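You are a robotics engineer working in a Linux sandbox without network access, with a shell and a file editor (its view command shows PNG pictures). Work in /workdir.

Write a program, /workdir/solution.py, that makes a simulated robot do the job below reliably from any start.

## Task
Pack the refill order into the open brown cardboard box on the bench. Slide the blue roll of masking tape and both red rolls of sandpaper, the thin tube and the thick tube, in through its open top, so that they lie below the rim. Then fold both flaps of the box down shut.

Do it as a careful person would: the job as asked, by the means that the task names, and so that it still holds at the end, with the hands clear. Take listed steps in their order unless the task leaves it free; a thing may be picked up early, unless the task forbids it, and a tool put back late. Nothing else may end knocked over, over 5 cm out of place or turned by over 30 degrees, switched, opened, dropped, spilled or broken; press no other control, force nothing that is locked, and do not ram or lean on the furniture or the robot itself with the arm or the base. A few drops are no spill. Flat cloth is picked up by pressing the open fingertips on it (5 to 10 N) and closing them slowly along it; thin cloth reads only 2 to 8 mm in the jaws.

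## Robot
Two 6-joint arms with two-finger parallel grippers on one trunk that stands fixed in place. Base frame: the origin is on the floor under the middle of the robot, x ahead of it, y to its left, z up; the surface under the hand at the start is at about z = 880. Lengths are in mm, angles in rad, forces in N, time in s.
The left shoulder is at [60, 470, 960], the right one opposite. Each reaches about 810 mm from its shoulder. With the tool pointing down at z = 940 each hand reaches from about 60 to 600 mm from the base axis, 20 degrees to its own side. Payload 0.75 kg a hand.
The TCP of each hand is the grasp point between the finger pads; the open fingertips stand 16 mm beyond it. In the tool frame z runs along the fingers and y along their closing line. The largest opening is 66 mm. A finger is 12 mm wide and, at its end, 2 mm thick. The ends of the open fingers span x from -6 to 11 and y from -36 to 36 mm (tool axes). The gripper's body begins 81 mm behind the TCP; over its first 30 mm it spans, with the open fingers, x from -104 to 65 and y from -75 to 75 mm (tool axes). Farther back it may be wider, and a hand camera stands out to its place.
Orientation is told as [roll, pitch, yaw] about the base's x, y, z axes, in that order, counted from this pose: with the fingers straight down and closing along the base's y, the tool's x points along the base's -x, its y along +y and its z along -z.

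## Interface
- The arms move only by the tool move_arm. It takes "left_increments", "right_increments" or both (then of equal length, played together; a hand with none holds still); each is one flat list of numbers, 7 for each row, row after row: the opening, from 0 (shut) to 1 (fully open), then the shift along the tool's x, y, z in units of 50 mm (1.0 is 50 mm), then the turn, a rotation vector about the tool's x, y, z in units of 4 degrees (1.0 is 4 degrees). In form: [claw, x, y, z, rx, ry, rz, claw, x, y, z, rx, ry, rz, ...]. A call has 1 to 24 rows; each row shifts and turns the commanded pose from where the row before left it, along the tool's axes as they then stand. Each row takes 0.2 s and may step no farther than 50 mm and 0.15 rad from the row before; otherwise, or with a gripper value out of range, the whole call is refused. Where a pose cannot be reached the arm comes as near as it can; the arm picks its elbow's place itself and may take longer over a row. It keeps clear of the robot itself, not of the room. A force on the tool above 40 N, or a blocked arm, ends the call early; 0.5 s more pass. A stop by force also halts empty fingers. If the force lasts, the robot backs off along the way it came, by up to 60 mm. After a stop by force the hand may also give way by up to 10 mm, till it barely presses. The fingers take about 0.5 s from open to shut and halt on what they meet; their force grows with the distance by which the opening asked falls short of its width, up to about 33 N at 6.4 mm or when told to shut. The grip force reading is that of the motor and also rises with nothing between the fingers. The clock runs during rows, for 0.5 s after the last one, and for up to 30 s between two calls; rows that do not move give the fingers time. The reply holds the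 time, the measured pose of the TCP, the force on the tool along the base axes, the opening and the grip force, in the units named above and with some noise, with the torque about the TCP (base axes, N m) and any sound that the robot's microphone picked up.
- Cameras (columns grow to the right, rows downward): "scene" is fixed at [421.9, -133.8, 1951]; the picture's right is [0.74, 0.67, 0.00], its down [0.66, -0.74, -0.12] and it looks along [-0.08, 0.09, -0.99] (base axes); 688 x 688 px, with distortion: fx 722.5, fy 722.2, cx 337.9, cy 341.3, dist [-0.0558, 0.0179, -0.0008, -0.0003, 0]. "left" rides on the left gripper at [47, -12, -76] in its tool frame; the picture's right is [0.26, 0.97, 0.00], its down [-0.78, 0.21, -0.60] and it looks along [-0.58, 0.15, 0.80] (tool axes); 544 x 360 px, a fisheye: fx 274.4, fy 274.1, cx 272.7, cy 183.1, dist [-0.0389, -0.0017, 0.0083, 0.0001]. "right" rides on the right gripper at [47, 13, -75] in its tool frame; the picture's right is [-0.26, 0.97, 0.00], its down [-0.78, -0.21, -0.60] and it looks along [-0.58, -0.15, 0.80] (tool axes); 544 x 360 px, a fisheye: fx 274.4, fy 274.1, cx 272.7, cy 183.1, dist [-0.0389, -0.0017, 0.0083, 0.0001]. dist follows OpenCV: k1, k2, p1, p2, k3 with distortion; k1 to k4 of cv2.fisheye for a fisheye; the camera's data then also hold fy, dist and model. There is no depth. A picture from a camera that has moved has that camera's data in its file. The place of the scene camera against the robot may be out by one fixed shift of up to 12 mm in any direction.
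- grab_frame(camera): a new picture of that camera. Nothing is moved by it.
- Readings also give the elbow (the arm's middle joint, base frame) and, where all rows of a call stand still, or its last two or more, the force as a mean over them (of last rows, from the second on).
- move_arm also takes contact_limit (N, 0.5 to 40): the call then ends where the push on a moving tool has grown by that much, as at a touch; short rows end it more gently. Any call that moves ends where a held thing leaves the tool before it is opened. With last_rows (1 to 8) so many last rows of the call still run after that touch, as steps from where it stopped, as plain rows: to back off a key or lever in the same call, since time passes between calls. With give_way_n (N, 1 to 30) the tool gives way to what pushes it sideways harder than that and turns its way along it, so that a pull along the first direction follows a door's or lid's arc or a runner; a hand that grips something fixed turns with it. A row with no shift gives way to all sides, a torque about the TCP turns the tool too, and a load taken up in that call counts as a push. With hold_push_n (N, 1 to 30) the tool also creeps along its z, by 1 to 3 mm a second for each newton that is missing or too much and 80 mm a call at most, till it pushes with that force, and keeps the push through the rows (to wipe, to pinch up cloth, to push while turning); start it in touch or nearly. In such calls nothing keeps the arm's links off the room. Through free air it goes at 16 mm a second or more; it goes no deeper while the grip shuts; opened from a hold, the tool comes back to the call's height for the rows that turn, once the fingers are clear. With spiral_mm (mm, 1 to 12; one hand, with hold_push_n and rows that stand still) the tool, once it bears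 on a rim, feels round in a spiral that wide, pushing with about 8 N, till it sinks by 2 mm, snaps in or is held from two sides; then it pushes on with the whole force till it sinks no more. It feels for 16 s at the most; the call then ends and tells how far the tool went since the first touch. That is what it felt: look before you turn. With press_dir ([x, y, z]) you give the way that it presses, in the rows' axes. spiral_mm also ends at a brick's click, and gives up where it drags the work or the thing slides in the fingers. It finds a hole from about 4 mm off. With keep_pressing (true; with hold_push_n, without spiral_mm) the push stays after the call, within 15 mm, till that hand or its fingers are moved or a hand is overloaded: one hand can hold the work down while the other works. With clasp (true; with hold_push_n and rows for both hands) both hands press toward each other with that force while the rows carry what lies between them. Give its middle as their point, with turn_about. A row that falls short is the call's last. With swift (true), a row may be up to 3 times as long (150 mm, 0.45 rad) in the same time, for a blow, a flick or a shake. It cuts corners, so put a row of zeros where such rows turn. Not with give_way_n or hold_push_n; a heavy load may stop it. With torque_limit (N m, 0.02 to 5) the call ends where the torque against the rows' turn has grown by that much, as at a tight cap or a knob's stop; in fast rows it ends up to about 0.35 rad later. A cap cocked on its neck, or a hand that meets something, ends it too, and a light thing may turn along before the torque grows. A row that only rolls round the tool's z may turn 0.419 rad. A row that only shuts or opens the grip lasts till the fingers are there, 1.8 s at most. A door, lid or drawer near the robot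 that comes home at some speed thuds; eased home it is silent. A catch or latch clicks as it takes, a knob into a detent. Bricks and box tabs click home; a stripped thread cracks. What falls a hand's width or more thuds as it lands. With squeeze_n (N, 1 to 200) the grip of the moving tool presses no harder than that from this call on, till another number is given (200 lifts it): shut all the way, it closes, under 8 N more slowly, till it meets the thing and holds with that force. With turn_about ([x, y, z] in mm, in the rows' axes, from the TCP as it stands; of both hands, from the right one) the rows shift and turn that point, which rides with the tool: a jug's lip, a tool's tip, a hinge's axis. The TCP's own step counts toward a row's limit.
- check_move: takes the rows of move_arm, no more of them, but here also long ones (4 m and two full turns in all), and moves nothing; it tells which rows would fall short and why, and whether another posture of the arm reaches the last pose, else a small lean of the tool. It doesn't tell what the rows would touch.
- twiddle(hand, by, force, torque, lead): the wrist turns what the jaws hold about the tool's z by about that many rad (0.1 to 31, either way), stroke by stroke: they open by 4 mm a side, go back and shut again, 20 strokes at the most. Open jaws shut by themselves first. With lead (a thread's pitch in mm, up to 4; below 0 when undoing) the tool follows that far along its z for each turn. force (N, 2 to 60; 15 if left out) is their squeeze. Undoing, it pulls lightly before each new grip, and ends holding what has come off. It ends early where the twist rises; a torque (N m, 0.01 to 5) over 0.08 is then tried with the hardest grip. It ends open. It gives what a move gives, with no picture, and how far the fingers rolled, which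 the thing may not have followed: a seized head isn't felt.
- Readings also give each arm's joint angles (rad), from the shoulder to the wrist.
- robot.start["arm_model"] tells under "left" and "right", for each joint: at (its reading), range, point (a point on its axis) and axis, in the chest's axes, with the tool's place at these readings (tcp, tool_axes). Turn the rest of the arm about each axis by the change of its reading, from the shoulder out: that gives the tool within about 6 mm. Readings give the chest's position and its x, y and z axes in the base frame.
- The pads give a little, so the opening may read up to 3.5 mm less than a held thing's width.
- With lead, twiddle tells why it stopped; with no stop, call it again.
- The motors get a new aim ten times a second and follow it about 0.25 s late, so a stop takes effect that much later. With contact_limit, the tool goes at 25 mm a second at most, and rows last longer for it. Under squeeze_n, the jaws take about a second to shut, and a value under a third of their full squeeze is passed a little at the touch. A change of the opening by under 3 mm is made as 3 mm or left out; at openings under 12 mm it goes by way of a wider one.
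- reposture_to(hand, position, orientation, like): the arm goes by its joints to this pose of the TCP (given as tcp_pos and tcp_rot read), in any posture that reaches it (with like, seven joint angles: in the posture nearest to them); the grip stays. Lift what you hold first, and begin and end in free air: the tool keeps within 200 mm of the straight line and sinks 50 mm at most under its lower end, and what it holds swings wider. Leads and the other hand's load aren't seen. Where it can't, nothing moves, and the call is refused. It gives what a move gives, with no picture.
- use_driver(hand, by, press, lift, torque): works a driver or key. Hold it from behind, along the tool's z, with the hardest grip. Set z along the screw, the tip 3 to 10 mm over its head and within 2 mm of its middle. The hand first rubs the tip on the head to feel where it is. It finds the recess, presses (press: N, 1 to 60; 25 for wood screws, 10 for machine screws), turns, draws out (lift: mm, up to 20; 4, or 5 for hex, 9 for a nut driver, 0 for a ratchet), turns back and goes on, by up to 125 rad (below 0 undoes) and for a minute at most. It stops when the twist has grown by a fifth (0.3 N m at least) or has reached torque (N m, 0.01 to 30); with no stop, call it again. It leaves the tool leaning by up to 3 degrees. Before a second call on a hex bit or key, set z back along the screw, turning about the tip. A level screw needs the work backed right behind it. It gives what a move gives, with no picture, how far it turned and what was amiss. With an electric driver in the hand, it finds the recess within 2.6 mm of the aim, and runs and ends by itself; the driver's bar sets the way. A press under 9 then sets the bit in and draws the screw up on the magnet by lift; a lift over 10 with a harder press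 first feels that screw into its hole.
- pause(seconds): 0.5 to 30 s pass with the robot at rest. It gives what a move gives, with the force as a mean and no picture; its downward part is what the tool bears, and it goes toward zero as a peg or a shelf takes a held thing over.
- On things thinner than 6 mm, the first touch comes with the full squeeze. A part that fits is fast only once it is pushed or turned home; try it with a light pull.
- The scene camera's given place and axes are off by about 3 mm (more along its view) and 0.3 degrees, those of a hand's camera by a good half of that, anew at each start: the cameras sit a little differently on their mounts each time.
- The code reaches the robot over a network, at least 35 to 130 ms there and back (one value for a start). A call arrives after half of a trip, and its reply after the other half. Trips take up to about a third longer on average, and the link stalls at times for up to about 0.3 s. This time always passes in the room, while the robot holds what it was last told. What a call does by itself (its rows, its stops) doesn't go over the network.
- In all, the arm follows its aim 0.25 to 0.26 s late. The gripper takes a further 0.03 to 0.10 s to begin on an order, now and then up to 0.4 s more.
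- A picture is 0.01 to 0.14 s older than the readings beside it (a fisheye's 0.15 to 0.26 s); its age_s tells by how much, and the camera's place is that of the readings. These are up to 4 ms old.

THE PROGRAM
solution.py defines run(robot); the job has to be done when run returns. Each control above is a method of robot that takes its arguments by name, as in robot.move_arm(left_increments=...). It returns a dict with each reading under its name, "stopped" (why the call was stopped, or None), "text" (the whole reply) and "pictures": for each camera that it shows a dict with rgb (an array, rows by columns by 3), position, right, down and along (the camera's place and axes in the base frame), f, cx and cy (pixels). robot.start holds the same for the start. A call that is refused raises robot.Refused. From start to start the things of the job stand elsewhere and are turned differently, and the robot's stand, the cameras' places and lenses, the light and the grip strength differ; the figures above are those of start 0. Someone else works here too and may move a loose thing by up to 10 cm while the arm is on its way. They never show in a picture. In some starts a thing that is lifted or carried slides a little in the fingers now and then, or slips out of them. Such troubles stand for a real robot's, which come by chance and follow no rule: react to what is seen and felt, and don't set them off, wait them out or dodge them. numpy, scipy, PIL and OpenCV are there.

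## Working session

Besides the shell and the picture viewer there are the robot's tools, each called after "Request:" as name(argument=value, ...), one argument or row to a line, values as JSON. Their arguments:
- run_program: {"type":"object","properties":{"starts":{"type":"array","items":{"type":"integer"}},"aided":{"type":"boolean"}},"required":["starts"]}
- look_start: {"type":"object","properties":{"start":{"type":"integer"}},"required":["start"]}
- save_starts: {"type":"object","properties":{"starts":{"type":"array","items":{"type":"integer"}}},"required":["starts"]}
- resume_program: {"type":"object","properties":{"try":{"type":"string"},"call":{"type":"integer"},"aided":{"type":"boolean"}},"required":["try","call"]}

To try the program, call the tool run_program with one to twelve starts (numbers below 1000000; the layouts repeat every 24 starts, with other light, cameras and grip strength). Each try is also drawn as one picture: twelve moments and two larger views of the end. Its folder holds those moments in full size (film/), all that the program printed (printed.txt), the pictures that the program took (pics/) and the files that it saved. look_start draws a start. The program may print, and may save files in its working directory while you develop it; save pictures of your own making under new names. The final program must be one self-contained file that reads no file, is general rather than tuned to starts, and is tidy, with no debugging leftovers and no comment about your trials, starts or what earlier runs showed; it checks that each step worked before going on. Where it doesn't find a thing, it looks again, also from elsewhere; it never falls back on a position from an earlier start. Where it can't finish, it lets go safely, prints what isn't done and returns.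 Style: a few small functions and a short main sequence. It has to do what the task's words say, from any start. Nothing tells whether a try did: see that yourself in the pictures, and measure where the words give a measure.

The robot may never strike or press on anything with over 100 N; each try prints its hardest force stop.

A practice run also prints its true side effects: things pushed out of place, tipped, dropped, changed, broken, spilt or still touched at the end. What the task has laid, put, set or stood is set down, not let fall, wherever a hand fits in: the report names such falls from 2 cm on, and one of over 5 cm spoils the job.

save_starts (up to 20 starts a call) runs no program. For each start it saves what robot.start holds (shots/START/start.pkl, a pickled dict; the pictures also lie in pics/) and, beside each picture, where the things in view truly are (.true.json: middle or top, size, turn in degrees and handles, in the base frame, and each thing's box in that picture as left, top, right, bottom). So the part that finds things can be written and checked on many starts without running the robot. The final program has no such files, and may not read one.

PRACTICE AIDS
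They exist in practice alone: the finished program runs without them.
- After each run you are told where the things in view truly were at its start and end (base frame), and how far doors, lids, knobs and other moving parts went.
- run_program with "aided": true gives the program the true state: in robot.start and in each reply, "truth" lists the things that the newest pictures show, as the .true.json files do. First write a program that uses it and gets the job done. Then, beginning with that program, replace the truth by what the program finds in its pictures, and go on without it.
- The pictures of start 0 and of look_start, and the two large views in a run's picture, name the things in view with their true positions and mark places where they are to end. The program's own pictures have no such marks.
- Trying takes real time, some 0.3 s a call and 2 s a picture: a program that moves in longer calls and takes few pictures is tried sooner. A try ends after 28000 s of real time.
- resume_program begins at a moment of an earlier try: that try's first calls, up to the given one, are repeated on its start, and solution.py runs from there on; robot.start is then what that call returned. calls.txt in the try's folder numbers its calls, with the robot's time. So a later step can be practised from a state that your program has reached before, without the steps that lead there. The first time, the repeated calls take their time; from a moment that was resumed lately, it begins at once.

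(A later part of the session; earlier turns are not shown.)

View /workdir/dev/z.png

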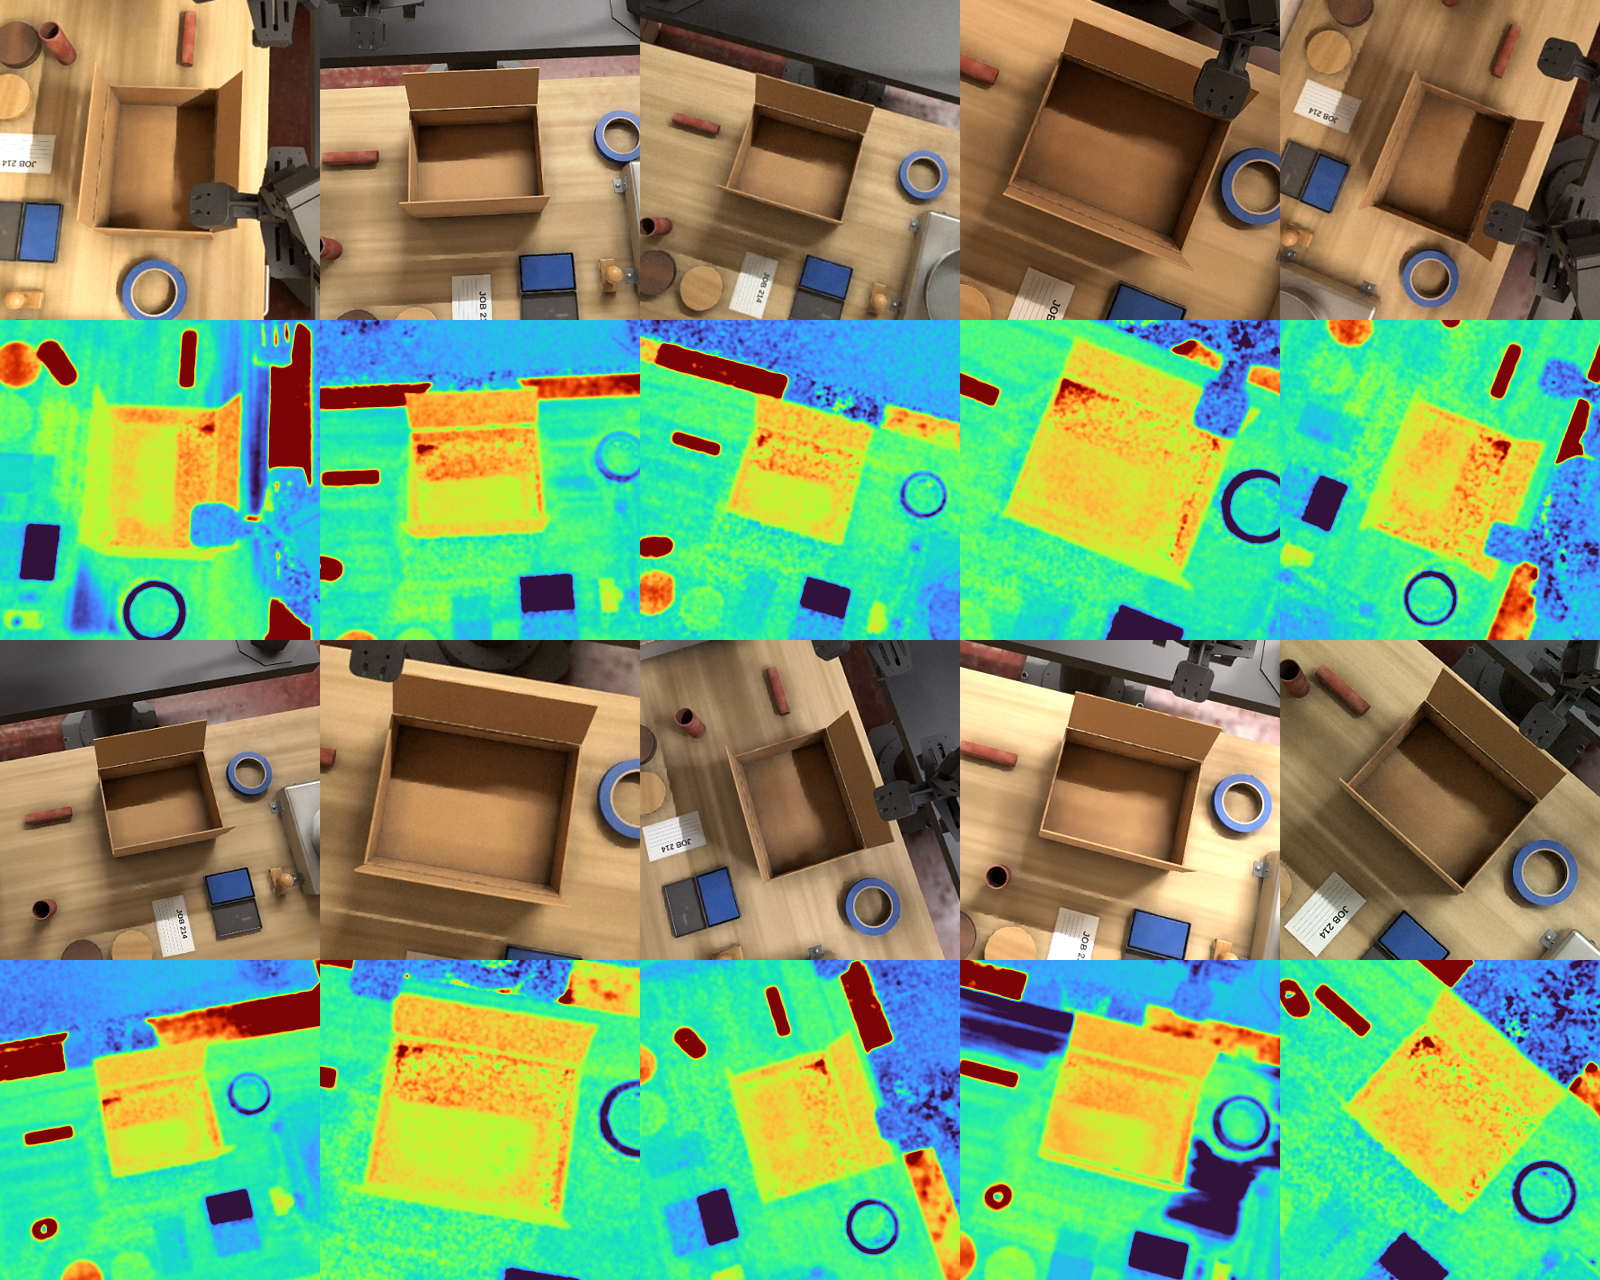

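```bash
cd /workdir; ls -la . dev src runs; wc -l src/* dev/*.py; cat src/1_geometry.py
```

```text
.:
total 44
drwxr-xr-x  8 agent agent 4096 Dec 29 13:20 .
drwxr-xr-x 22 root  root  4096 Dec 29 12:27 ..
drwxr-xr-x  2 agent agent 4096 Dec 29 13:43 dev
drwxr-xr-x  2 agent agent 4096 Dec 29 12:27 pics
drwxr-xr-x  4 agent agent 4096 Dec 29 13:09 runs
drwxr-xr-x 82 agent agent 4096 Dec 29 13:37 shots
-rw-r--r--  1 agent agent 9025 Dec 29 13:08 solution.py
drwxr-xr-x  2 agent agent 4096 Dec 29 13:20 src
drwxr-xr-x  3 agent agent 4096 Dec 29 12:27 start0

dev:
total 19448
drwxr-xr-x 2 agent agent    4096 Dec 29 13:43 .
drwxr-xr-x 8 agent agent    4096 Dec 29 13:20 ..
-rw-r--r-- 1 agent agent    2416 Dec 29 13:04 base.py
-rw-r--r-- 1 agent agent     731 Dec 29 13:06 cam.py
-rw-r--r-- 1 agent agent     856 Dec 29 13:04 e1.py
-rw-r--r-- 1 agent agent    1925 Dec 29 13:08 e2.py
-rw-r--r-- 1 agent agent    3977 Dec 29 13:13 fit.py
-rw-r--r-- 1 agent agent    3168 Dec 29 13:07 kin.py
-rw-r--r-- 1 agent agent 4077218 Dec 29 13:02 m0.png
-rw-r--r-- 1 agent agent 4085436 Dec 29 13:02 m1.png
-rw-r--r-- 1 agent agent 3998695 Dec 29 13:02 m2.png
-rw-r--r-- 1 agent agent 4278479 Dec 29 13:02 m3.png
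-rw-r--r-- 1 agent agent    1516 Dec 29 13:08 mv.py
-rw-r--r-- 1 agent agent    1190 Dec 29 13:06 t1.py
-rw-r--r-- 1 agent agent    1839 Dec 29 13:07 t2.py
-rw-r--r-- 1 agent agent     959 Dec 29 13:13 t3.py
-rw-r--r-- 1 agent agent    2229 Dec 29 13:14 t4.py
-rw-r--r-- 1 agent agent    1272 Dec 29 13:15 t5.py
-rw-r--r-- 1 agent agent    2072 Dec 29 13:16 t6.py
-rw-r--r-- 1 agent agent     885 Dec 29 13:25 t7.py
-rw-r--r-- 1 agent agent     833 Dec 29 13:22 t8.py
-rw-r--r-- 1 agent agent     897 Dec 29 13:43 t9.py
-rw-r--r-- 1 agent agent     461 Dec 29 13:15 truth.py
-rw-r--r-- 1 agent agent 3386191 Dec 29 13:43 z.png

runs:
total 16
drwxr-xr-x 4 agent agent 4096 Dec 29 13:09 .
drwxr-xr-x 8 agent agent 4096 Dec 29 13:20 ..
drwxr-xr-x 4 agent agent 4096 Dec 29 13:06 003_start0
drwxr-xr-x 4 agent agent 4096 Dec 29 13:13 004_start0

src:
total 36
drwxr-xr-x 2 agent agent  4096 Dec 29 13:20 .
drwxr-xr-x 8 agent agent  4096 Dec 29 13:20 ..
-rw-r--r-- 1 agent agent  8408 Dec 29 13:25 1_geometry.py
-rw-r--r-- 1 agent agent 13600 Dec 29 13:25 2_vision.py
  208 src/1_geometry.py
  266 src/2_vision.py
   57 dev/base.py
   16 dev/cam.py
   21 dev/e1.py
   32 dev/e2.py
   72 dev/fit.py
   59 dev/kin.py
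   24 dev/mv.py
   22 dev/t1.py
   34 dev/t2.py
   18 dev/t3.py
   43 dev/t4.py
   18 dev/t5.py
   30 dev/t6.py
   13 dev/t7.py
   14 dev/t8.py
   16 dev/t9.py
   11 dev/truth.py
  974 total
"""Pack the tape roll and both sanding sleeves into the cardboard box, then fold its flaps shut.

The scene camera finds the box, the things and the clutter. Each arm measures its own joint errors
by looking at the box. Grasps, set-downs and paths are searched for against a model of the hand,
and the hand camera checks each of them from close by. Lengths are in mm, angles in rad, and
poses are 4 x 4 matrices in the base frame.
"""
from dataclasses import dataclass, replace
from functools import cached_property

import cv2
import numpy as np
from scipy import ndimage
from scipy.spatial import KDTree
from scipy.spatial.transform import Rotation

BENCH = 880.0
HALF_X, HALF_Y, RIM, WALL, FLAP = 100.0, 130.0, 100.0, 3.5, 100.0
FRONT, BACK = 0, 1
X, Y, Z = 0, 1, 2
RNG = np.random.default_rng(0)


class Setback(Exception):
    """A step did not work out; the robot has to look again before it goes on."""


# ------------------------------------------------------------------ geometry

def turn(axis, angle):
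    angle = np.asarray(angle, float)
    i, j = (axis + 1) % 3, (axis + 2) % 3
    pose = np.tile(np.eye(4), angle.shape + (1, 1))
    pose[..., i, i] = pose[..., j, j] = np.cos(angle)
    pose[..., j, i], pose[..., i, j] = np.sin(angle), -np.sin(angle)
    return pose


def shift(x=0.0, y=0.0, z=0.0):
    offset = np.stack(np.broadcast_arrays(x, y, z), -1)
    pose = np.tile(np.eye(4), offset.shape[:-1] + (1, 1))
    pose[..., :3, 3] = offset
    return pose


def nudge(step):
    """The pose of a shift and a rotation vector, six numbers."""
    pose = shift(step[..., 0], step[..., 1], step[..., 2])
    pose[..., :3, :3] = Rotation.from_rotvec(step[..., 3:]).as_matrix()
    return pose


def step_between(start, end):
    """The shift and rotation vector from one pose to another, in the axes of the first."""
    change = inverse(start) @ end
    return np.concatenate([origin(change), Rotation.from_matrix(change[..., :3, :3]).as_rotvec()], -1)


def inverse(pose):
    return np.linalg.inv(pose)


def origin(pose):
    return pose[..., :3, 3]


def carry(pose, points):
    return points @ np.swapaxes(pose[..., :3, :3], -1, -2) + origin(pose)[..., None, :]


def length(vectors):
    return np.sqrt(np.einsum('...i,...i', vectors, vectors))


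def block_distance(*beyond):
    """Signed distance from a block, given how far a point lies beyond it along each axis."""
    outside = np.sqrt(sum(np.maximum(b, 0) ** 2 for b in beyond))
    return outside + np.minimum(np.maximum.reduce(beyond), 0)


def search(score, samples, rounds=10, elite=30, brood=12, bounds=(-np.inf, np.inf)):
    """Evolve the samples toward the highest score(samples, progress); returns the best and its score."""
    jitter = samples.std(0)
    for progress in np.linspace(0, 1, rounds):
        values = score(samples, progress)
        order = np.argsort(-values)[:elite]
        best, value = samples[order], values[order[0]]
        count = len(best) * brood
        drift = (best[RNG.integers(len(best), size=count)] - best[RNG.integers(len(best), size=count)])
        noise = RNG.normal(size=drift.shape) * jitter * 0.25 * 0.04 ** progress
        children = np.repeat(best, brood, 0) + drift * RNG.uniform(0, 0.7, (count, 1)) + noise
        samples = np.clip(np.vstack([best, children]), *bounds)
    return best[0], value


def search_within(score, low, high, count=3000, **options):
    samples = RNG.uniform(low, high, (count, len(low)))
    return search(lambda x, _: score(x), samples, bounds=(low, high), **options)


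# ------------------------------------------------------------------ the box and the things

@dataclass(frozen=True)
class Box:
    """Its pose lies in the middle of its bottom, x toward the back flap; shut flaps are at angle 0."""
    pose: np.ndarray
    flaps: tuple

    def hinge(self, flap, angle=None):
        """A flap's axes in the box's: x runs from the hinge to the free edge, z out of its outer face."""
        angle = self.flaps[flap] if angle is None else angle
        return turn(Z, np.pi * flap) @ shift(-HALF_X - 1, 0, RIM + 2) @ turn(Y, -angle)

    def panels(self):
        """The walls and flaps as (pose in the box's axes, half sizes)."""
        inset = WALL / 2
        walls = [(shift(s * (HALF_X - inset), 0, RIM / 2), (inset, HALF_Y, RIM / 2)) for s in (-1, 1)]
        walls += [(shift(0, s * (HALF_Y - inset), RIM / 2), (HALF_X, inset, RIM / 2)) for s in (-1, 1)]
        return walls + [(self.hinge(f) @ shift(FLAP / 2), (FLAP / 2, HALF_Y, 1.0)) for f in (FRONT, BACK)]

    def hides(self, points, eye):
        hidden = np.zeros(points.shape[:-1], bool)
        for pose, half in self.panels():
            local = inverse(self.pose @ pose)
            start = carry(local, points)
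            way = carry(local, eye[None]) - start + 1e-9
            middle, reach = -start / way, np.abs((np.array(half) - 0.3) / way)
            enter, leave = (middle - reach).max(-1), (middle + reach).min(-1)
            hidden |= (enter < leave) & (enter > 0) & (enter < 1)
        return hidden

    def wall_distance(self, points):
        x, y, z = np.moveaxis(carry(inverse(self.pose), points), -1, 0)
        ring = block_distance(np.abs(x) - HALF_X + WALL / 2, np.abs(y) - HALF_Y + WALL / 2)
        return block_distance(np.abs(ring) - WALL / 2, z - RIM)

    def flap_distance(self, flap, points):
        x, y, z = np.moveaxis(carry(inverse(self.pose @ self.hinge(flap)), points), -1, 0)
        return block_distance(np.abs(x - FLAP / 2) - FLAP / 2, np.abs(y) - HALF_Y, np.abs(z) - 1.5)

    def distance(self, points):
        return np.minimum.reduce([self.wall_distance(points)] + [self.flap_distance(f, points) for f in (FRONT, BACK)])

    def body_edges(self):
        edges = []
        for inset in (0.0, WALL):
            corners = np.array([[1, 1], [1, -1], [-1, -1], [-1, 1]]) * [HALF_X - inset, HALF_Y - inset]
            for a, b in zip(corners, np.roll(corners, 1, 0)):
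                edges += [([*a, inset], [*b, inset]), ([*a, RIM], [*b, RIM]), ([*a, inset], [*a, RIM])]
        return carry(self.pose, np.array(edges))

    def flap_edges(self, flap):
        corners = np.array([[3, -1, 0], [FLAP, -1, 0], [FLAP, 1, 0], [3, 1, 0]]) * [1, HALF_Y, 1]
        return carry(self.pose @ self.hinge(flap), np.stack([corners[:-1], corners[1:]], 1))

    def edges(self):
        return np.concatenate([self.body_edges(), self.flap_edges(FRONT), self.flap_edges(BACK)])

    def with_flap(self, flap, angle):
        return replace(self, flaps=tuple(angle if f == flap else self.flaps[f] for f in (FRONT, BACK)))


@dataclass(frozen=True)
class Thing:
    """A round thing; its pose lies in its middle, z along its axis. The jaws close on its width."""
    name: str
    colour: str
    radius: float
    height: float
    width: float
    squeeze: float

    @property
    def is_ring(self):
        return self.width < self.radius

    def distance(self, pose, points):
        x, y, z = np.moveaxis(carry(inverse(pose), points), -1, 0)
        out = np.hypot(x, y) - self.radius
        if self.is_ring:
            out = np.abs(out + self.width / 2) - self.width / 2
        return block_distance(out, np.abs(z) - self.height / 2)

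    def extent(self, pose, direction):
        """How far it reaches from its middle along a unit direction."""
        along = np.abs(pose[..., :3, Z] @ direction)
        return along * self.height / 2 + np.sqrt(np.maximum(1 - along ** 2, 0)) * self.radius

    def resting(self, x, y, yaw, lying, floor=BENCH):
        level = floor + (self.radius if lying else self.height / 2)
        return shift(x, y, level) @ turn(Z, yaw) @ turn(Y, np.pi / 2 * lying)

    def balls(self):
        """Spheres (x, y, z, radius) that fill it."""
        if self.is_ring:
            around, size = np.linspace(0, 2 * np.pi, 16, endpoint=False), self.height / 2
            return np.array([[(self.radius - size) * np.cos(a), (self.radius - size) * np.sin(a), 0, size]
                             for a in around])
        end = self.height / 2 - self.radius / 2
        return np.array([[0, 0, z, self.radius] for z in np.linspace(-end, end, 7)])


TAPE = Thing('the roll of masking tape', 'blue', 56.0, 25.0, 18.0, 25.0)
THIN = Thing('the thin sandpaper tube', 'red', 13.0, 115.0, 26.0, 14.0)
THICK = Thing('the thick sandpaper tube', 'red', 20.0, 115.0, 40.0, 14.0)
THINGS = (TAPE, THIN, THICK)
```

```bash
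cd /workdir; cat src/2_vision.py; cat dev/kin.py; cat dev/mv.py; cat dev/base.py
```

```text
# ------------------------------------------------------------------ pictures

DIRECTIONS = 18


class View:
    """A picture, its camera's pose and the colour maps that the fits work on."""

    def __init__(self, picture, correction=np.eye(4)):
        self.picture = picture
        axes = np.array([picture['right'], picture['down'], picture['along']]).T
        self.pose = shift(*picture['position'])
        self.pose[:3, :3] = Rotation.from_matrix(axes).as_matrix()
        self.pose = correction @ self.pose
        smooth = cv2.GaussianBlur(picture['rgb'].astype(np.float32), (0, 0), 1.0)
        self.logs = np.log(smooth + 10)
        red, green, blue = np.moveaxis(self.logs, -1, 0)
        self.yellow = green - blue
        self.maps = {'red': np.clip((red - green - 0.8 * self.yellow - 0.03) / 0.3, 0, 1),
                     'blue': np.clip((blue - red + 0.25) / 0.7, 0, 1)}
        self.warm = cv2.GaussianBlur(red - blue, (0, 0), 1.0)
        self.robot = (np.abs(self.warm) < 0.22) & (smooth.max(-1) < 105)

    @property
    def eye(self):
        return origin(self.pose)

    def pixels(self, points):
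        x, y, z = np.moveaxis(carry(inverse(self.pose), points), -1, 0)
        k = self.picture['dist']
        if self.picture['model'] == 'fisheye':
            off = np.hypot(x, y) + 1e-9
            angle = np.arctan2(off, z)
            scale = angle * np.polyval([k[3], k[2], k[1], k[0], 1], angle ** 2) / off
            u, v = x * scale, y * scale
        else:
            x, y = x / z, y / z
            off = x * x + y * y
            scale = np.polyval([k[4], k[1], k[0], 1], off)
            u = x * scale + 2 * k[2] * x * y + k[3] * (off + 2 * x * x)
            v = y * scale + 2 * k[3] * x * y + k[2] * (off + 2 * y * y)
        return np.stack([self.picture['f'] * u + self.picture['cx'], self.picture['fy'] * v + self.picture['cy']], -1)

    @cached_property
    def clear(self):
        solid = cv2.morphologyEx(self.robot.astype(np.float32), cv2.MORPH_OPEN, np.ones((5, 5)))
        return 1 - cv2.dilate(solid, np.ones((7, 7)))

    @cached_property
    def edge_distances(self):
        """For each of some directions, how far every pixel is from a sharp edge that runs that way."""
        red, green, _ = np.moveaxis(self.logs, -1, 0)
        hue = cv2.GaussianBlur(red - green - 0.8 * self.yellow, (0, 0), 1.0)
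        layers = np.dstack([self.logs, 5 * hue * np.clip(green - 3.8, 0, 1)])
        gx, gy = cv2.Sobel(layers, -1, 1, 0) / 8, cv2.Sobel(layers, -1, 0, 1) / 8
        tensor = cv2.GaussianBlur(np.dstack([(gx * gx - gy * gy).mean(-1), (2 * gx * gy).mean(-1)]), (0, 0), 0.6)
        strength, angle = np.sqrt(length(tensor)), np.arctan2(tensor[..., 1], tensor[..., 0]) / 2
        shading = (gx * cv2.GaussianBlur(gx, (0, 0), 4.0) + gy * cv2.GaussianBlur(gy, (0, 0), 4.0)).mean(-1)
        grid = np.moveaxis(np.indices(angle.shape)[::-1], 0, -1)
        normal = np.dstack([np.cos(angle), np.sin(angle)])
        crest = np.maximum(sample(strength, grid + normal), sample(strength, grid - normal))
        edge = (strength >= crest) & (strength ** 2 - np.abs(shading) > 0.011 * strength) & (self.clear > 0)
        maps = []
        for direction in np.arange(DIRECTIONS) * np.pi / DIRECTIONS:
            chosen = (edge & (np.abs(np.cos(angle - direction)) > 0.975)).astype(np.uint8)
            _, labels, stats, _ = cv2.connectedComponentsWithStats(chosen)
            chosen[stats[labels, cv2.CC_STAT_AREA] < 7] = 0
            maps.append(np.pad(cv2.distanceTransform(1 - chosen, cv2.DIST_L2, 5), 1, constant_values=99))
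        return np.minimum(maps, 99)

    def edge_distance(self, pixels, normals):
        maps = self.edge_distances
        direction = np.round(np.arctan2(normals[..., 1], normals[..., 0]) / np.pi * DIRECTIONS) % DIRECTIONS
        u, v = np.clip(pixels[..., 0] + 1, 0, maps.shape[2] - 1), np.clip(pixels[..., 1] + 1, 0, maps.shape[1] - 1)
        return sample(maps.reshape(-1, maps.shape[2]), np.stack([u, v + direction * maps.shape[1]], -1))


def sample(image, pixels):
    """The image's values at pixels of any shape; zero outside it."""
    flat = pixels.reshape(-1, 2).astype(np.float32)
    grid = np.pad(flat, ((0, -len(flat) % 1000), (0, 0))).reshape(-1, 1000, 2)
    values = cv2.remap(image, grid, None, cv2.INTER_LINEAR)
    return values.reshape((-1,) + image.shape[2:])[:len(flat)].reshape(pixels.shape[:-1] + image.shape[2:])


def across(vectors):
    return np.stack([-vectors[..., 1], vectors[..., 0]], -1) / (length(vectors)[..., None] + 1e-9)


# ------------------------------------------------------------------ finding the box

def edge_points(edges, spacing=8.0):
    """Points along the edges, and for each the step to the next."""
    spans = edges[:, 1] - edges[:, 0]
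    counts = np.ceil(length(spans) / spacing).astype(int)
    steps = np.repeat(spans / counts[:, None], counts, 0)
    places = np.concatenate([np.arange(count) + 0.5 for count in counts])
    return np.repeat(edges[:, 0], counts, 0) + places[:, None] * steps, steps


def seen_edge_points(view, box, edges):
    """The edge points that the box does not hide, with their normals and weights in the picture."""
    points, steps = edge_points(edges)
    seen = ~box.hides(points + 4 * (view.eye - points) / length(view.eye - points)[:, None], view.eye)
    points, steps = points[seen], steps[seen]
    along = view.pixels(points + steps / 2) - view.pixels(points - steps / 2)
    return points, across(along), np.minimum(length(along) / 8, 1.5)


def closeness(distance, tolerance):
    return 1 / (1 + (distance / tolerance) ** 2)


def fit_box(view, box, edges, motion, covariance):
    """The parameters for which motion(parameters) lays the box's edges on those of the picture.

    Also returns the information that the picture holds on them and the share of edges matched.
    """
    points, normals, weights = seen_edge_points(view, box, edges)
    prior, size = inverse(covariance), len(covariance)

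    def pixels(parameters):
        return view.pixels(carry(motion(parameters), points))

    def score(parameters, progress):
        near = closeness(view.edge_distance(pixels(parameters), normals), 6 * 0.25 ** progress)
        return near @ weights - 0.4 * np.sum(parameters @ prior * parameters, 1)

    best, _ = search(score, RNG.multivariate_normal(np.zeros(size), covariance, 3000), rounds=10)
    for _ in range(8):
        now = pixels(best)
        slopes = np.sum((pixels(best + 1e-3 * np.eye(size)) - now) * normals, -1).T / 1e-3
        behind, here, ahead = (view.edge_distance(now + side * normals, normals) for side in (-1, 0, 1))
        miss = np.maximum(here, 1) * (behind - ahead) / 2
        trust = weights * closeness(here, 1.5) ** 2 / 4
        information = slopes.T * trust @ slopes
        best = best + np.linalg.solve(information + prior, slopes.T @ (trust * miss) - prior @ best)
    in_view = weights * sample(view.clear, now)
    return best, information, in_view @ closeness(here, 2.0) / (in_view.sum() + 10)


def flap_support(view, box, flap, rim):
    """How well the flap's outline lies on edges other than the rim's, with none across its face."""
    lines = np.array([[[x, -HALF_Y + 10, 0], [x, HALF_Y - 10, 0]] for x in np.linspace(10, FLAP - 8, 12)])
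    points, normals, weights = seen_edge_points(view, box, box.flap_edges(flap))
    pixels = view.pixels(points)
    weights = weights * sample(view.clear, pixels) * (rim.query(pixels)[0] > 2)
    support = weights @ (closeness(view.edge_distance(pixels, normals), 1.5) - 0.3)
    points, normals, weights = seen_edge_points(view, box, carry(box.pose @ box.hinge(flap), lines))
    face = view.pixels(points)
    weights = weights * (rim.query(face)[0] > 5) * (KDTree(pixels).query(face)[0] > 6)
    return support - 0.3 * weights @ (view.edge_distance(face, normals) < 1.5)


def fit_flaps(views, box):
    rims = [KDTree(view.pixels(edge_points(box.body_edges()[1::3], 2.0)[0])) for view in views]
    for flap in (FRONT, BACK):
        tried = [box.with_flap(flap, angle) for angle in np.radians(np.arange(0, 171, 2.5))]
        box = max(tried, key=lambda b: sum(flap_support(view, b, flap, rim) for view, rim in zip(views, rims)))
    return box


def slid(box, change):
    return box.pose @ shift(change[..., 0], change[..., 1]) @ turn(Z, change[..., 2])


def settle_box(view, box, edges, spread=(6.0, 6.0, 0.04)):
    """The box slid along the bench to where the picture shows it, and the share of edges matched."""
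    change, _, share = fit_box(view, box, edges, lambda c: slid(box, c) @ inverse(box.pose), np.diag(spread) ** 2)
    return replace(box, pose=slid(box, change)), share


def rim_candidates(view, count=4):
    """Poses anywhere on the bench at which the picture shows a rectangle like the rim."""
    points, steps = edge_points(Box(np.eye(4), (0.0, 0.0)).body_edges()[1:12:3], 20.0)
    x, y = np.mgrid[360:760:8, -350:350:8].reshape(2, -1)
    found = []
    for yaw in np.radians(np.arange(-90, 90, 4)):
        poses = shift(x, y, BENCH) @ turn(Z, yaw)
        middle = shift(x.mean(), y.mean(), BENCH) @ turn(Z, yaw)
        normals = across(view.pixels(carry(middle, points + steps)) - view.pixels(carry(middle, points)))
        support = closeness(view.edge_distance(view.pixels(carry(poses, points)), normals), 4.0).mean(1)
        found += [(support[i], poses[i]) for i in np.argsort(-support)[:60]]
    poses = []
    for _, pose in sorted(found, key=lambda entry: -entry[0]):
        if len(poses) < count and all(length(origin(pose) - origin(other)) > 10 for other in poses):
            poses.append(pose)
    return poses


def find_box(view):
    """The box that fits the scene picture best, and the share of its edges matched."""
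    fits = []
    for pose in rim_candidates(view):
        box = Box(pose, (np.pi, np.pi))
        box = fit_flaps([view], settle_box(view, box, box.body_edges()[1::3], (3.0, 3.0, 0.03))[0])
        fits.append(settle_box(view, box, box.edges()))
    box, share = max(fits, key=lambda fit: fit[1])
    return fit_flaps([view], box), share


# ------------------------------------------------------------------ finding the things

def outline(thing, poses, eye, count=12):
    """Points round the silhouettes of the thing at many poses, as seen from the eye."""
    x, y, z = np.moveaxis(carry(inverse(poses), eye[None]), -1, 0)
    toward, tangent = np.arctan2(y, x), np.arccos(np.minimum(thing.radius / (np.hypot(x, y) + 1e-9), 1))
    part = np.arange(count) / count
    angles, levels = [], []
    for end in (1, -1):
        sweep = np.where(end * z > thing.height / 2, 2 * (tangent - np.pi), 2 * tangent)
        angles += [toward + end * (sweep * part - tangent), toward + end * tangent + 0 * part]
        levels += [end + 0 * part, end * (1 - 2 * part)]
    angles, levels = np.concatenate(angles, -1), np.concatenate(levels) * thing.height / 2
    ring = thing.radius * np.cos(angles), thing.radius * np.sin(angles), levels + 0 * angles
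    return carry(poses, np.stack(ring, -1))


def outline_match(view, box, thing, poses, reach):
    """For each pose, the shares of its outline that part the thing's colour from others, and in view."""
    points = outline(thing, poses, view.eye)
    corners = view.pixels(points)
    sides = np.roll(corners, -1, 1) - corners
    middles, inward = corners + sides / 2, across(sides)
    inward *= np.sign(np.sum(inward * (middles.mean(1, keepdims=True) - middles), (1, 2)))[:, None, None]
    weights = length(sides) / length(sides).sum(1, keepdims=True) * ~box.hides(points, view.eye)
    colour = view.maps[thing.colour]
    in_view = np.maximum(colour > 0.5, ~view.robot).astype(np.float32)
    layers = np.dstack([colour, in_view])
    matched = visible = 0
    for pixels in (reach, 2 * reach):
        inner, outer = sample(layers, middles + pixels * inward), sample(layers, middles - pixels * inward)
        known = weights * inner[..., 1] * outer[..., 1] / 2
        matched, visible = matched + np.sum(known * (inner - outer)[..., 0], 1), visible + known.sum(1)
    return matched, visible


def fit_thing(view, box, thing, posed, samples, cost=lambda parameters: 0, reach=8.0):
    """The pose posed(parameters) whose outline fits the picture best, and how well, from 0 to 1."""
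    def score(parameters, progress):
        matched, visible = outline_match(view, box, thing, posed(parameters), reach * (1.2 / reach) ** progress)
        return matched - 0.25 * visible - cost(parameters)

    best, _ = search(score, samples, rounds=12, elite=20)
    pose = posed(best[None])
    matched, visible = outline_match(view, box, thing, pose, 2.0)
    return pose[0], matched[0] / max(visible[0], 0.3)


def find_thing(view, box, thing):
    """Where on the bench or in the box the thing rests, upright or lying; None if it is not seen."""
    grid = np.mgrid[270:850:4, -620:620:4].reshape(2, -1).T
    fits = []
    for lying in (False, True):
        places = origin(thing.resting(*grid.T, 0.0, lying))
        spots = grid[sample(view.maps[thing.colour], view.pixels(places)) > 0.8]
        if len(spots) < 5:
            continue
        spread = thing.radius if thing.is_ring else 5.0
        samples = np.column_stack([RNG.choice(spots, 5000) + RNG.uniform(-spread, spread, (5000, 2)),
                                   RNG.uniform(0, np.pi, 5000)]) / [1, 1, 1]
        fits.append(fit_thing(view, box, thing, lambda p: thing.resting(*p.T, lying), samples, reach=3.0))
    pose, quality = max(fits, key=lambda fit: fit[1], default=(None, 0))
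    return pose, quality


SHOULDER = {'left': np.array([60., 470, 960]), 'right': np.array([60., -470, 960])}
UPPER, KINK, FORE, HAND = 305.85, 0.196, 300.0, 199.8
def RZ(a):
    a = np.asarray(a, float); c, s, o = np.cos(a), np.sin(a), np.zeros_like(a)
    return np.stack([c, -s, o, s, c, o, o, o, o + 1], -1).reshape(a.shape + (3, 3))
def RY(a):
    a = np.asarray(a, float); c, s, o = np.cos(a), np.sin(a), np.zeros_like(a)
    return np.stack([c, o, s, o, o + 1, o, -s, o, c], -1).reshape(a.shape + (3, 3))
def RX(a):
    a = np.asarray(a, float); c, s, o = np.cos(a), np.sin(a), np.zeros_like(a)
    return np.stack([o + 1, o, o, o, c, -s, o, s, c], -1).reshape(a.shape + (3, 3))
def fk(h, q):
    q = np.asarray(q, float)
    A = RZ(q[..., 0])
    F = A @ RY(q[..., 1] + q[..., 2])
    e = SHOULDER[h] + UPPER * (A @ RY(q[..., 1] + KINK))[..., 2]
    w = e + FORE * F[..., 2]
    R = F @ RZ(q[..., 3]) @ RY(q[..., 4]) @ RZ(q[..., 5])
    return w + HAND * R[..., 2], R, e, w
def ik(h, p, R):
    d = p - HAND * R[..., 2] - SHOULDER[h]
    L = np.linalg.norm(d, axis=-1)
    a = np.arctan2(d[..., 1], d[..., 0])
    bend = np.arccos(np.clip((L**2 - UPPER**2 - FORE**2) / (2 * UPPER * FORE), -1, 1))
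    q1 = np.arccos(d[..., 2] / L) - np.arctan2(FORE * np.sin(bend), UPPER + FORE * np.cos(bend)) - KINK
    q2 = bend + KINK
    W = np.swapaxes(RZ(a) @ RY(q1 + q2), -1, -2) @ R
    q = np.stack([a, q1, q2, np.arctan2(W[..., 1, 2], W[..., 0, 2]), np.arccos(np.clip(W[..., 2, 2], -1, 1)), np.arctan2(W[..., 2, 1], -W[..., 2, 0])], -1)
    return q, L
def joints(r, h):
    q = np.array(r[h + '_joint angles'])[[0, 1, 3, 4, 5, 6]]
    return q * ([-1, 1, 1, -1, 1, -1] if h == 'left' else 1)
def hand_balls(h, gap):
    B = []
    for s in (-1, 1):
        for z, x, y0, y1 in [(14, 5, 0, 3), (2, 8, 0, 8), (-10, 13, 0, 14), (-24, 19, 1, 20), (-38, 25, 3, 25), (-50, 28, 4, 27), (-65, 20, 5, 27)]:
            r = (y1 - y0) / 2
            for u in (-1, 1):
                B.append([2 + u * max(x - r * .8, 0), s * (gap / 2 + y0 + r), z, r])
        for y, x in [(68, 15), (52, 17), (36, 20), (18, 24), (0, 24)]:
            for u in (-1, 1):
                for z in (-84, -93): B.append([u * x, s * y, z, 10])
        for x, z in [(-100, -122), (-93, -104), (-70, -126), (-68, -112)]:
            B.append([x, s * 12, z, 13])
    B += [[55, 12 if h == 'right' else -12, -82, 13], [40, 0, -88, 10], [-45, 0, -124, 15]]
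    B += [[0, 0, z, 36] for z in (-120, -145, -170, -200)]
    return np.unique(np.array(B, float), axis=0)
def slab(P, lo, hi):
    d = np.maximum(lo - P, P - hi)
    return np.linalg.norm(np.maximum(d, 0), axis=-1) + np.minimum(d.max(-1), 0)
def box_dist(P, c, fa=115, ba=88):
    P = P - [c[0], c[1], 880]
    ring = np.abs(slab(P[..., :2], np.array([-98, -128]), np.array([98, 128]))) - 2
    d = np.hypot(np.maximum(ring, 0), np.maximum(P[..., 2] - 100, 0))
    for s, a in ((-1, fa), (1, ba)):
        a = np.radians(a); u, w = 101 - s * P[..., 0], P[..., 2] - 102
        Q = np.stack([u * np.cos(a) + w * np.sin(a), P[..., 1], -u * np.sin(a) + w * np.cos(a)], -1)
        d = np.minimum(d, slab(Q, np.array([0, -130, -2]), np.array([100, 130, 2])))
    return d
class Bot2(Bot):
    def __init__(s, robot):
        super().__init__(robot)
        s.cmd = {h: pose_of(s.r, h) for h in SHOULDER}
    def follow(s, h, poses, **kw):
        p0, R0 = s.cmd[h]; rows = []
        for p, R in poses:
            rows += s.rows(h, p0, R0, np.array(p, float), R, kw.pop('step', 45) if False else 45, 0.14); p0, R0 = np.array(p, float), R
        r = s.send(h, rows, **kw)
        s.cmd[h] = (p0, R0)
        p1, R1 = pose_of(r, h)
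        ex = [l for l in r['text'].split('\n') if not l.startswith(('left_', 'right_', 'chest', 'time', 'right joints', 'left joints'))]
        print(h, p0.round(), 'err', (p1 - p0).round(1), np.degrees(rvec(R1 @ R0.T)).round(1), 'dq', np.degrees(joints(r, h) - ik(h, p0, R0)[0]).round(1), 'F', r[h + '_ft_force'], r['stopped'] or '', ex or '')
        if r['stopped']: s.cmd[h] = (p1, R1)
        return r
    def goj(s, h, p, R, **kw):
        q0 = ik(h, *s.cmd[h])[0]; q1, L = ik(h, np.array(p, float), R)
        if L > 603: print('far', L)
        P, Rs = fk(h, np.linspace(q0, q1, 50))[:2]
        n = int(max(1, np.ceil(np.linalg.norm(np.diff(P, axis=0), axis=1).max() * 49 / 35), np.ceil(np.abs(q1 - q0).max() / 0.12), np.ceil(max(np.linalg.norm(rvec(a.T @ b)) for a, b in zip(Rs, Rs[1:])) * 49 / 0.12)))
        P, Rs = fk(h, np.linspace(q0, q1, n + 1)[1:])[:2]
        return s.follow(h, list(zip(P, Rs)), **kw)
def thing(r, name, size=None):
    return [t for t in r['truth'] if t['name'] == name and (size is None or t['size'][0] == size)][0]
import pickle
import numpy as np
import cv2
from scipy.spatial.transform import Rotation as Rot

DOWN = np.diag([-1.0, 1.0, -1.0])
def rotv(v): return Rot.from_rotvec(np.asarray(v, float)).as_matrix()
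def rx(a): return rotv([a, 0, 0])
def ry(a): return rotv([0, a, 0])
def rz(a): return rotv([0, 0, a])
def rvec(R): return Rot.from_matrix(R).as_rotvec()
def tool(az, tilt, roll=0.0):
    return rz(np.radians(az)) @ ry(-np.radians(tilt)) @ DOWN @ rz(np.radians(roll))
def pose_of(r, h):
    return np.array(r[h + '_tcp_pos']), Rot.from_euler('xyz', r[h + '_tcp_rot']).as_matrix() @ DOWN

class Bot:
    def __init__(s, robot):
        s.robot = robot; s.r = robot.start; s.claw = {'left': 1.0, 'right': 1.0}; s.log = []
    def note(s, r, tag=''):
        s.r = r
        s.log.append((tag, r))
        return r
    def rows(s, h, p0, R0, p1, R1, step=30, turn=0.1):
        w = rvec(R0.T @ R1)
        n = int(max(1, np.ceil(np.linalg.norm(p1 - p0) / step), np.ceil(np.linalg.norm(w) / turn)))
        out = []
        for i in range(n):
            R = R0 @ rotv(w * i / n)
            out.append([s.claw[h], *(R.T @ (p1 - p0) / n / 50), *(w / n / np.radians(4))])
        return out
    def send(s, h, rows, **kw):
        for i in range(0, len(rows), 24):
            r = s.note(s.robot.move_arm(**{h + '_increments': [float(x) for row in rows[i:i + 24] for x in row]}, **kw), h)
            if r['stopped']: break
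        return r
    def go(s, h, p, R=None, n=1, step=30, turn=0.1, **kw):
        p = np.array(p, float)
        for k in range(n):
            p0, R0 = pose_of(s.r, h)
            R = R0 if R is None else R
            r = s.send(h, s.rows(h, p0, R0, p, R, step, turn), **kw)
            p1, R1 = pose_of(r, h)
            print(h, 'to', p.round(), 'err', (p1 - p).round(1), np.degrees(rvec(R1 @ R.T)).round(1), 'F', r[h + '_ft_force'], 'gap', r[h + '_finger_gap'], r['stopped'] or '', 't', r['time'])
            if r['stopped']: break
        return r
    def grip(s, h, c, **kw):
        s.claw[h] = c
        r = s.send(h, [[c, 0, 0, 0, 0, 0, 0]], **kw)
        print(h, 'grip', c, r[h + '_finger_gap'], r[h + '_grip_force'], r['stopped'] or '')
        return r
    def look(s, cam, tag=''):
        r = s.robot.grab_frame(camera=cam)
        s.log.append(('look ' + tag, r))
        return r
    def save(s):
        pickle.dump([('start', s.robot.start)] + s.log, open('log.pkl', 'wb'))
```

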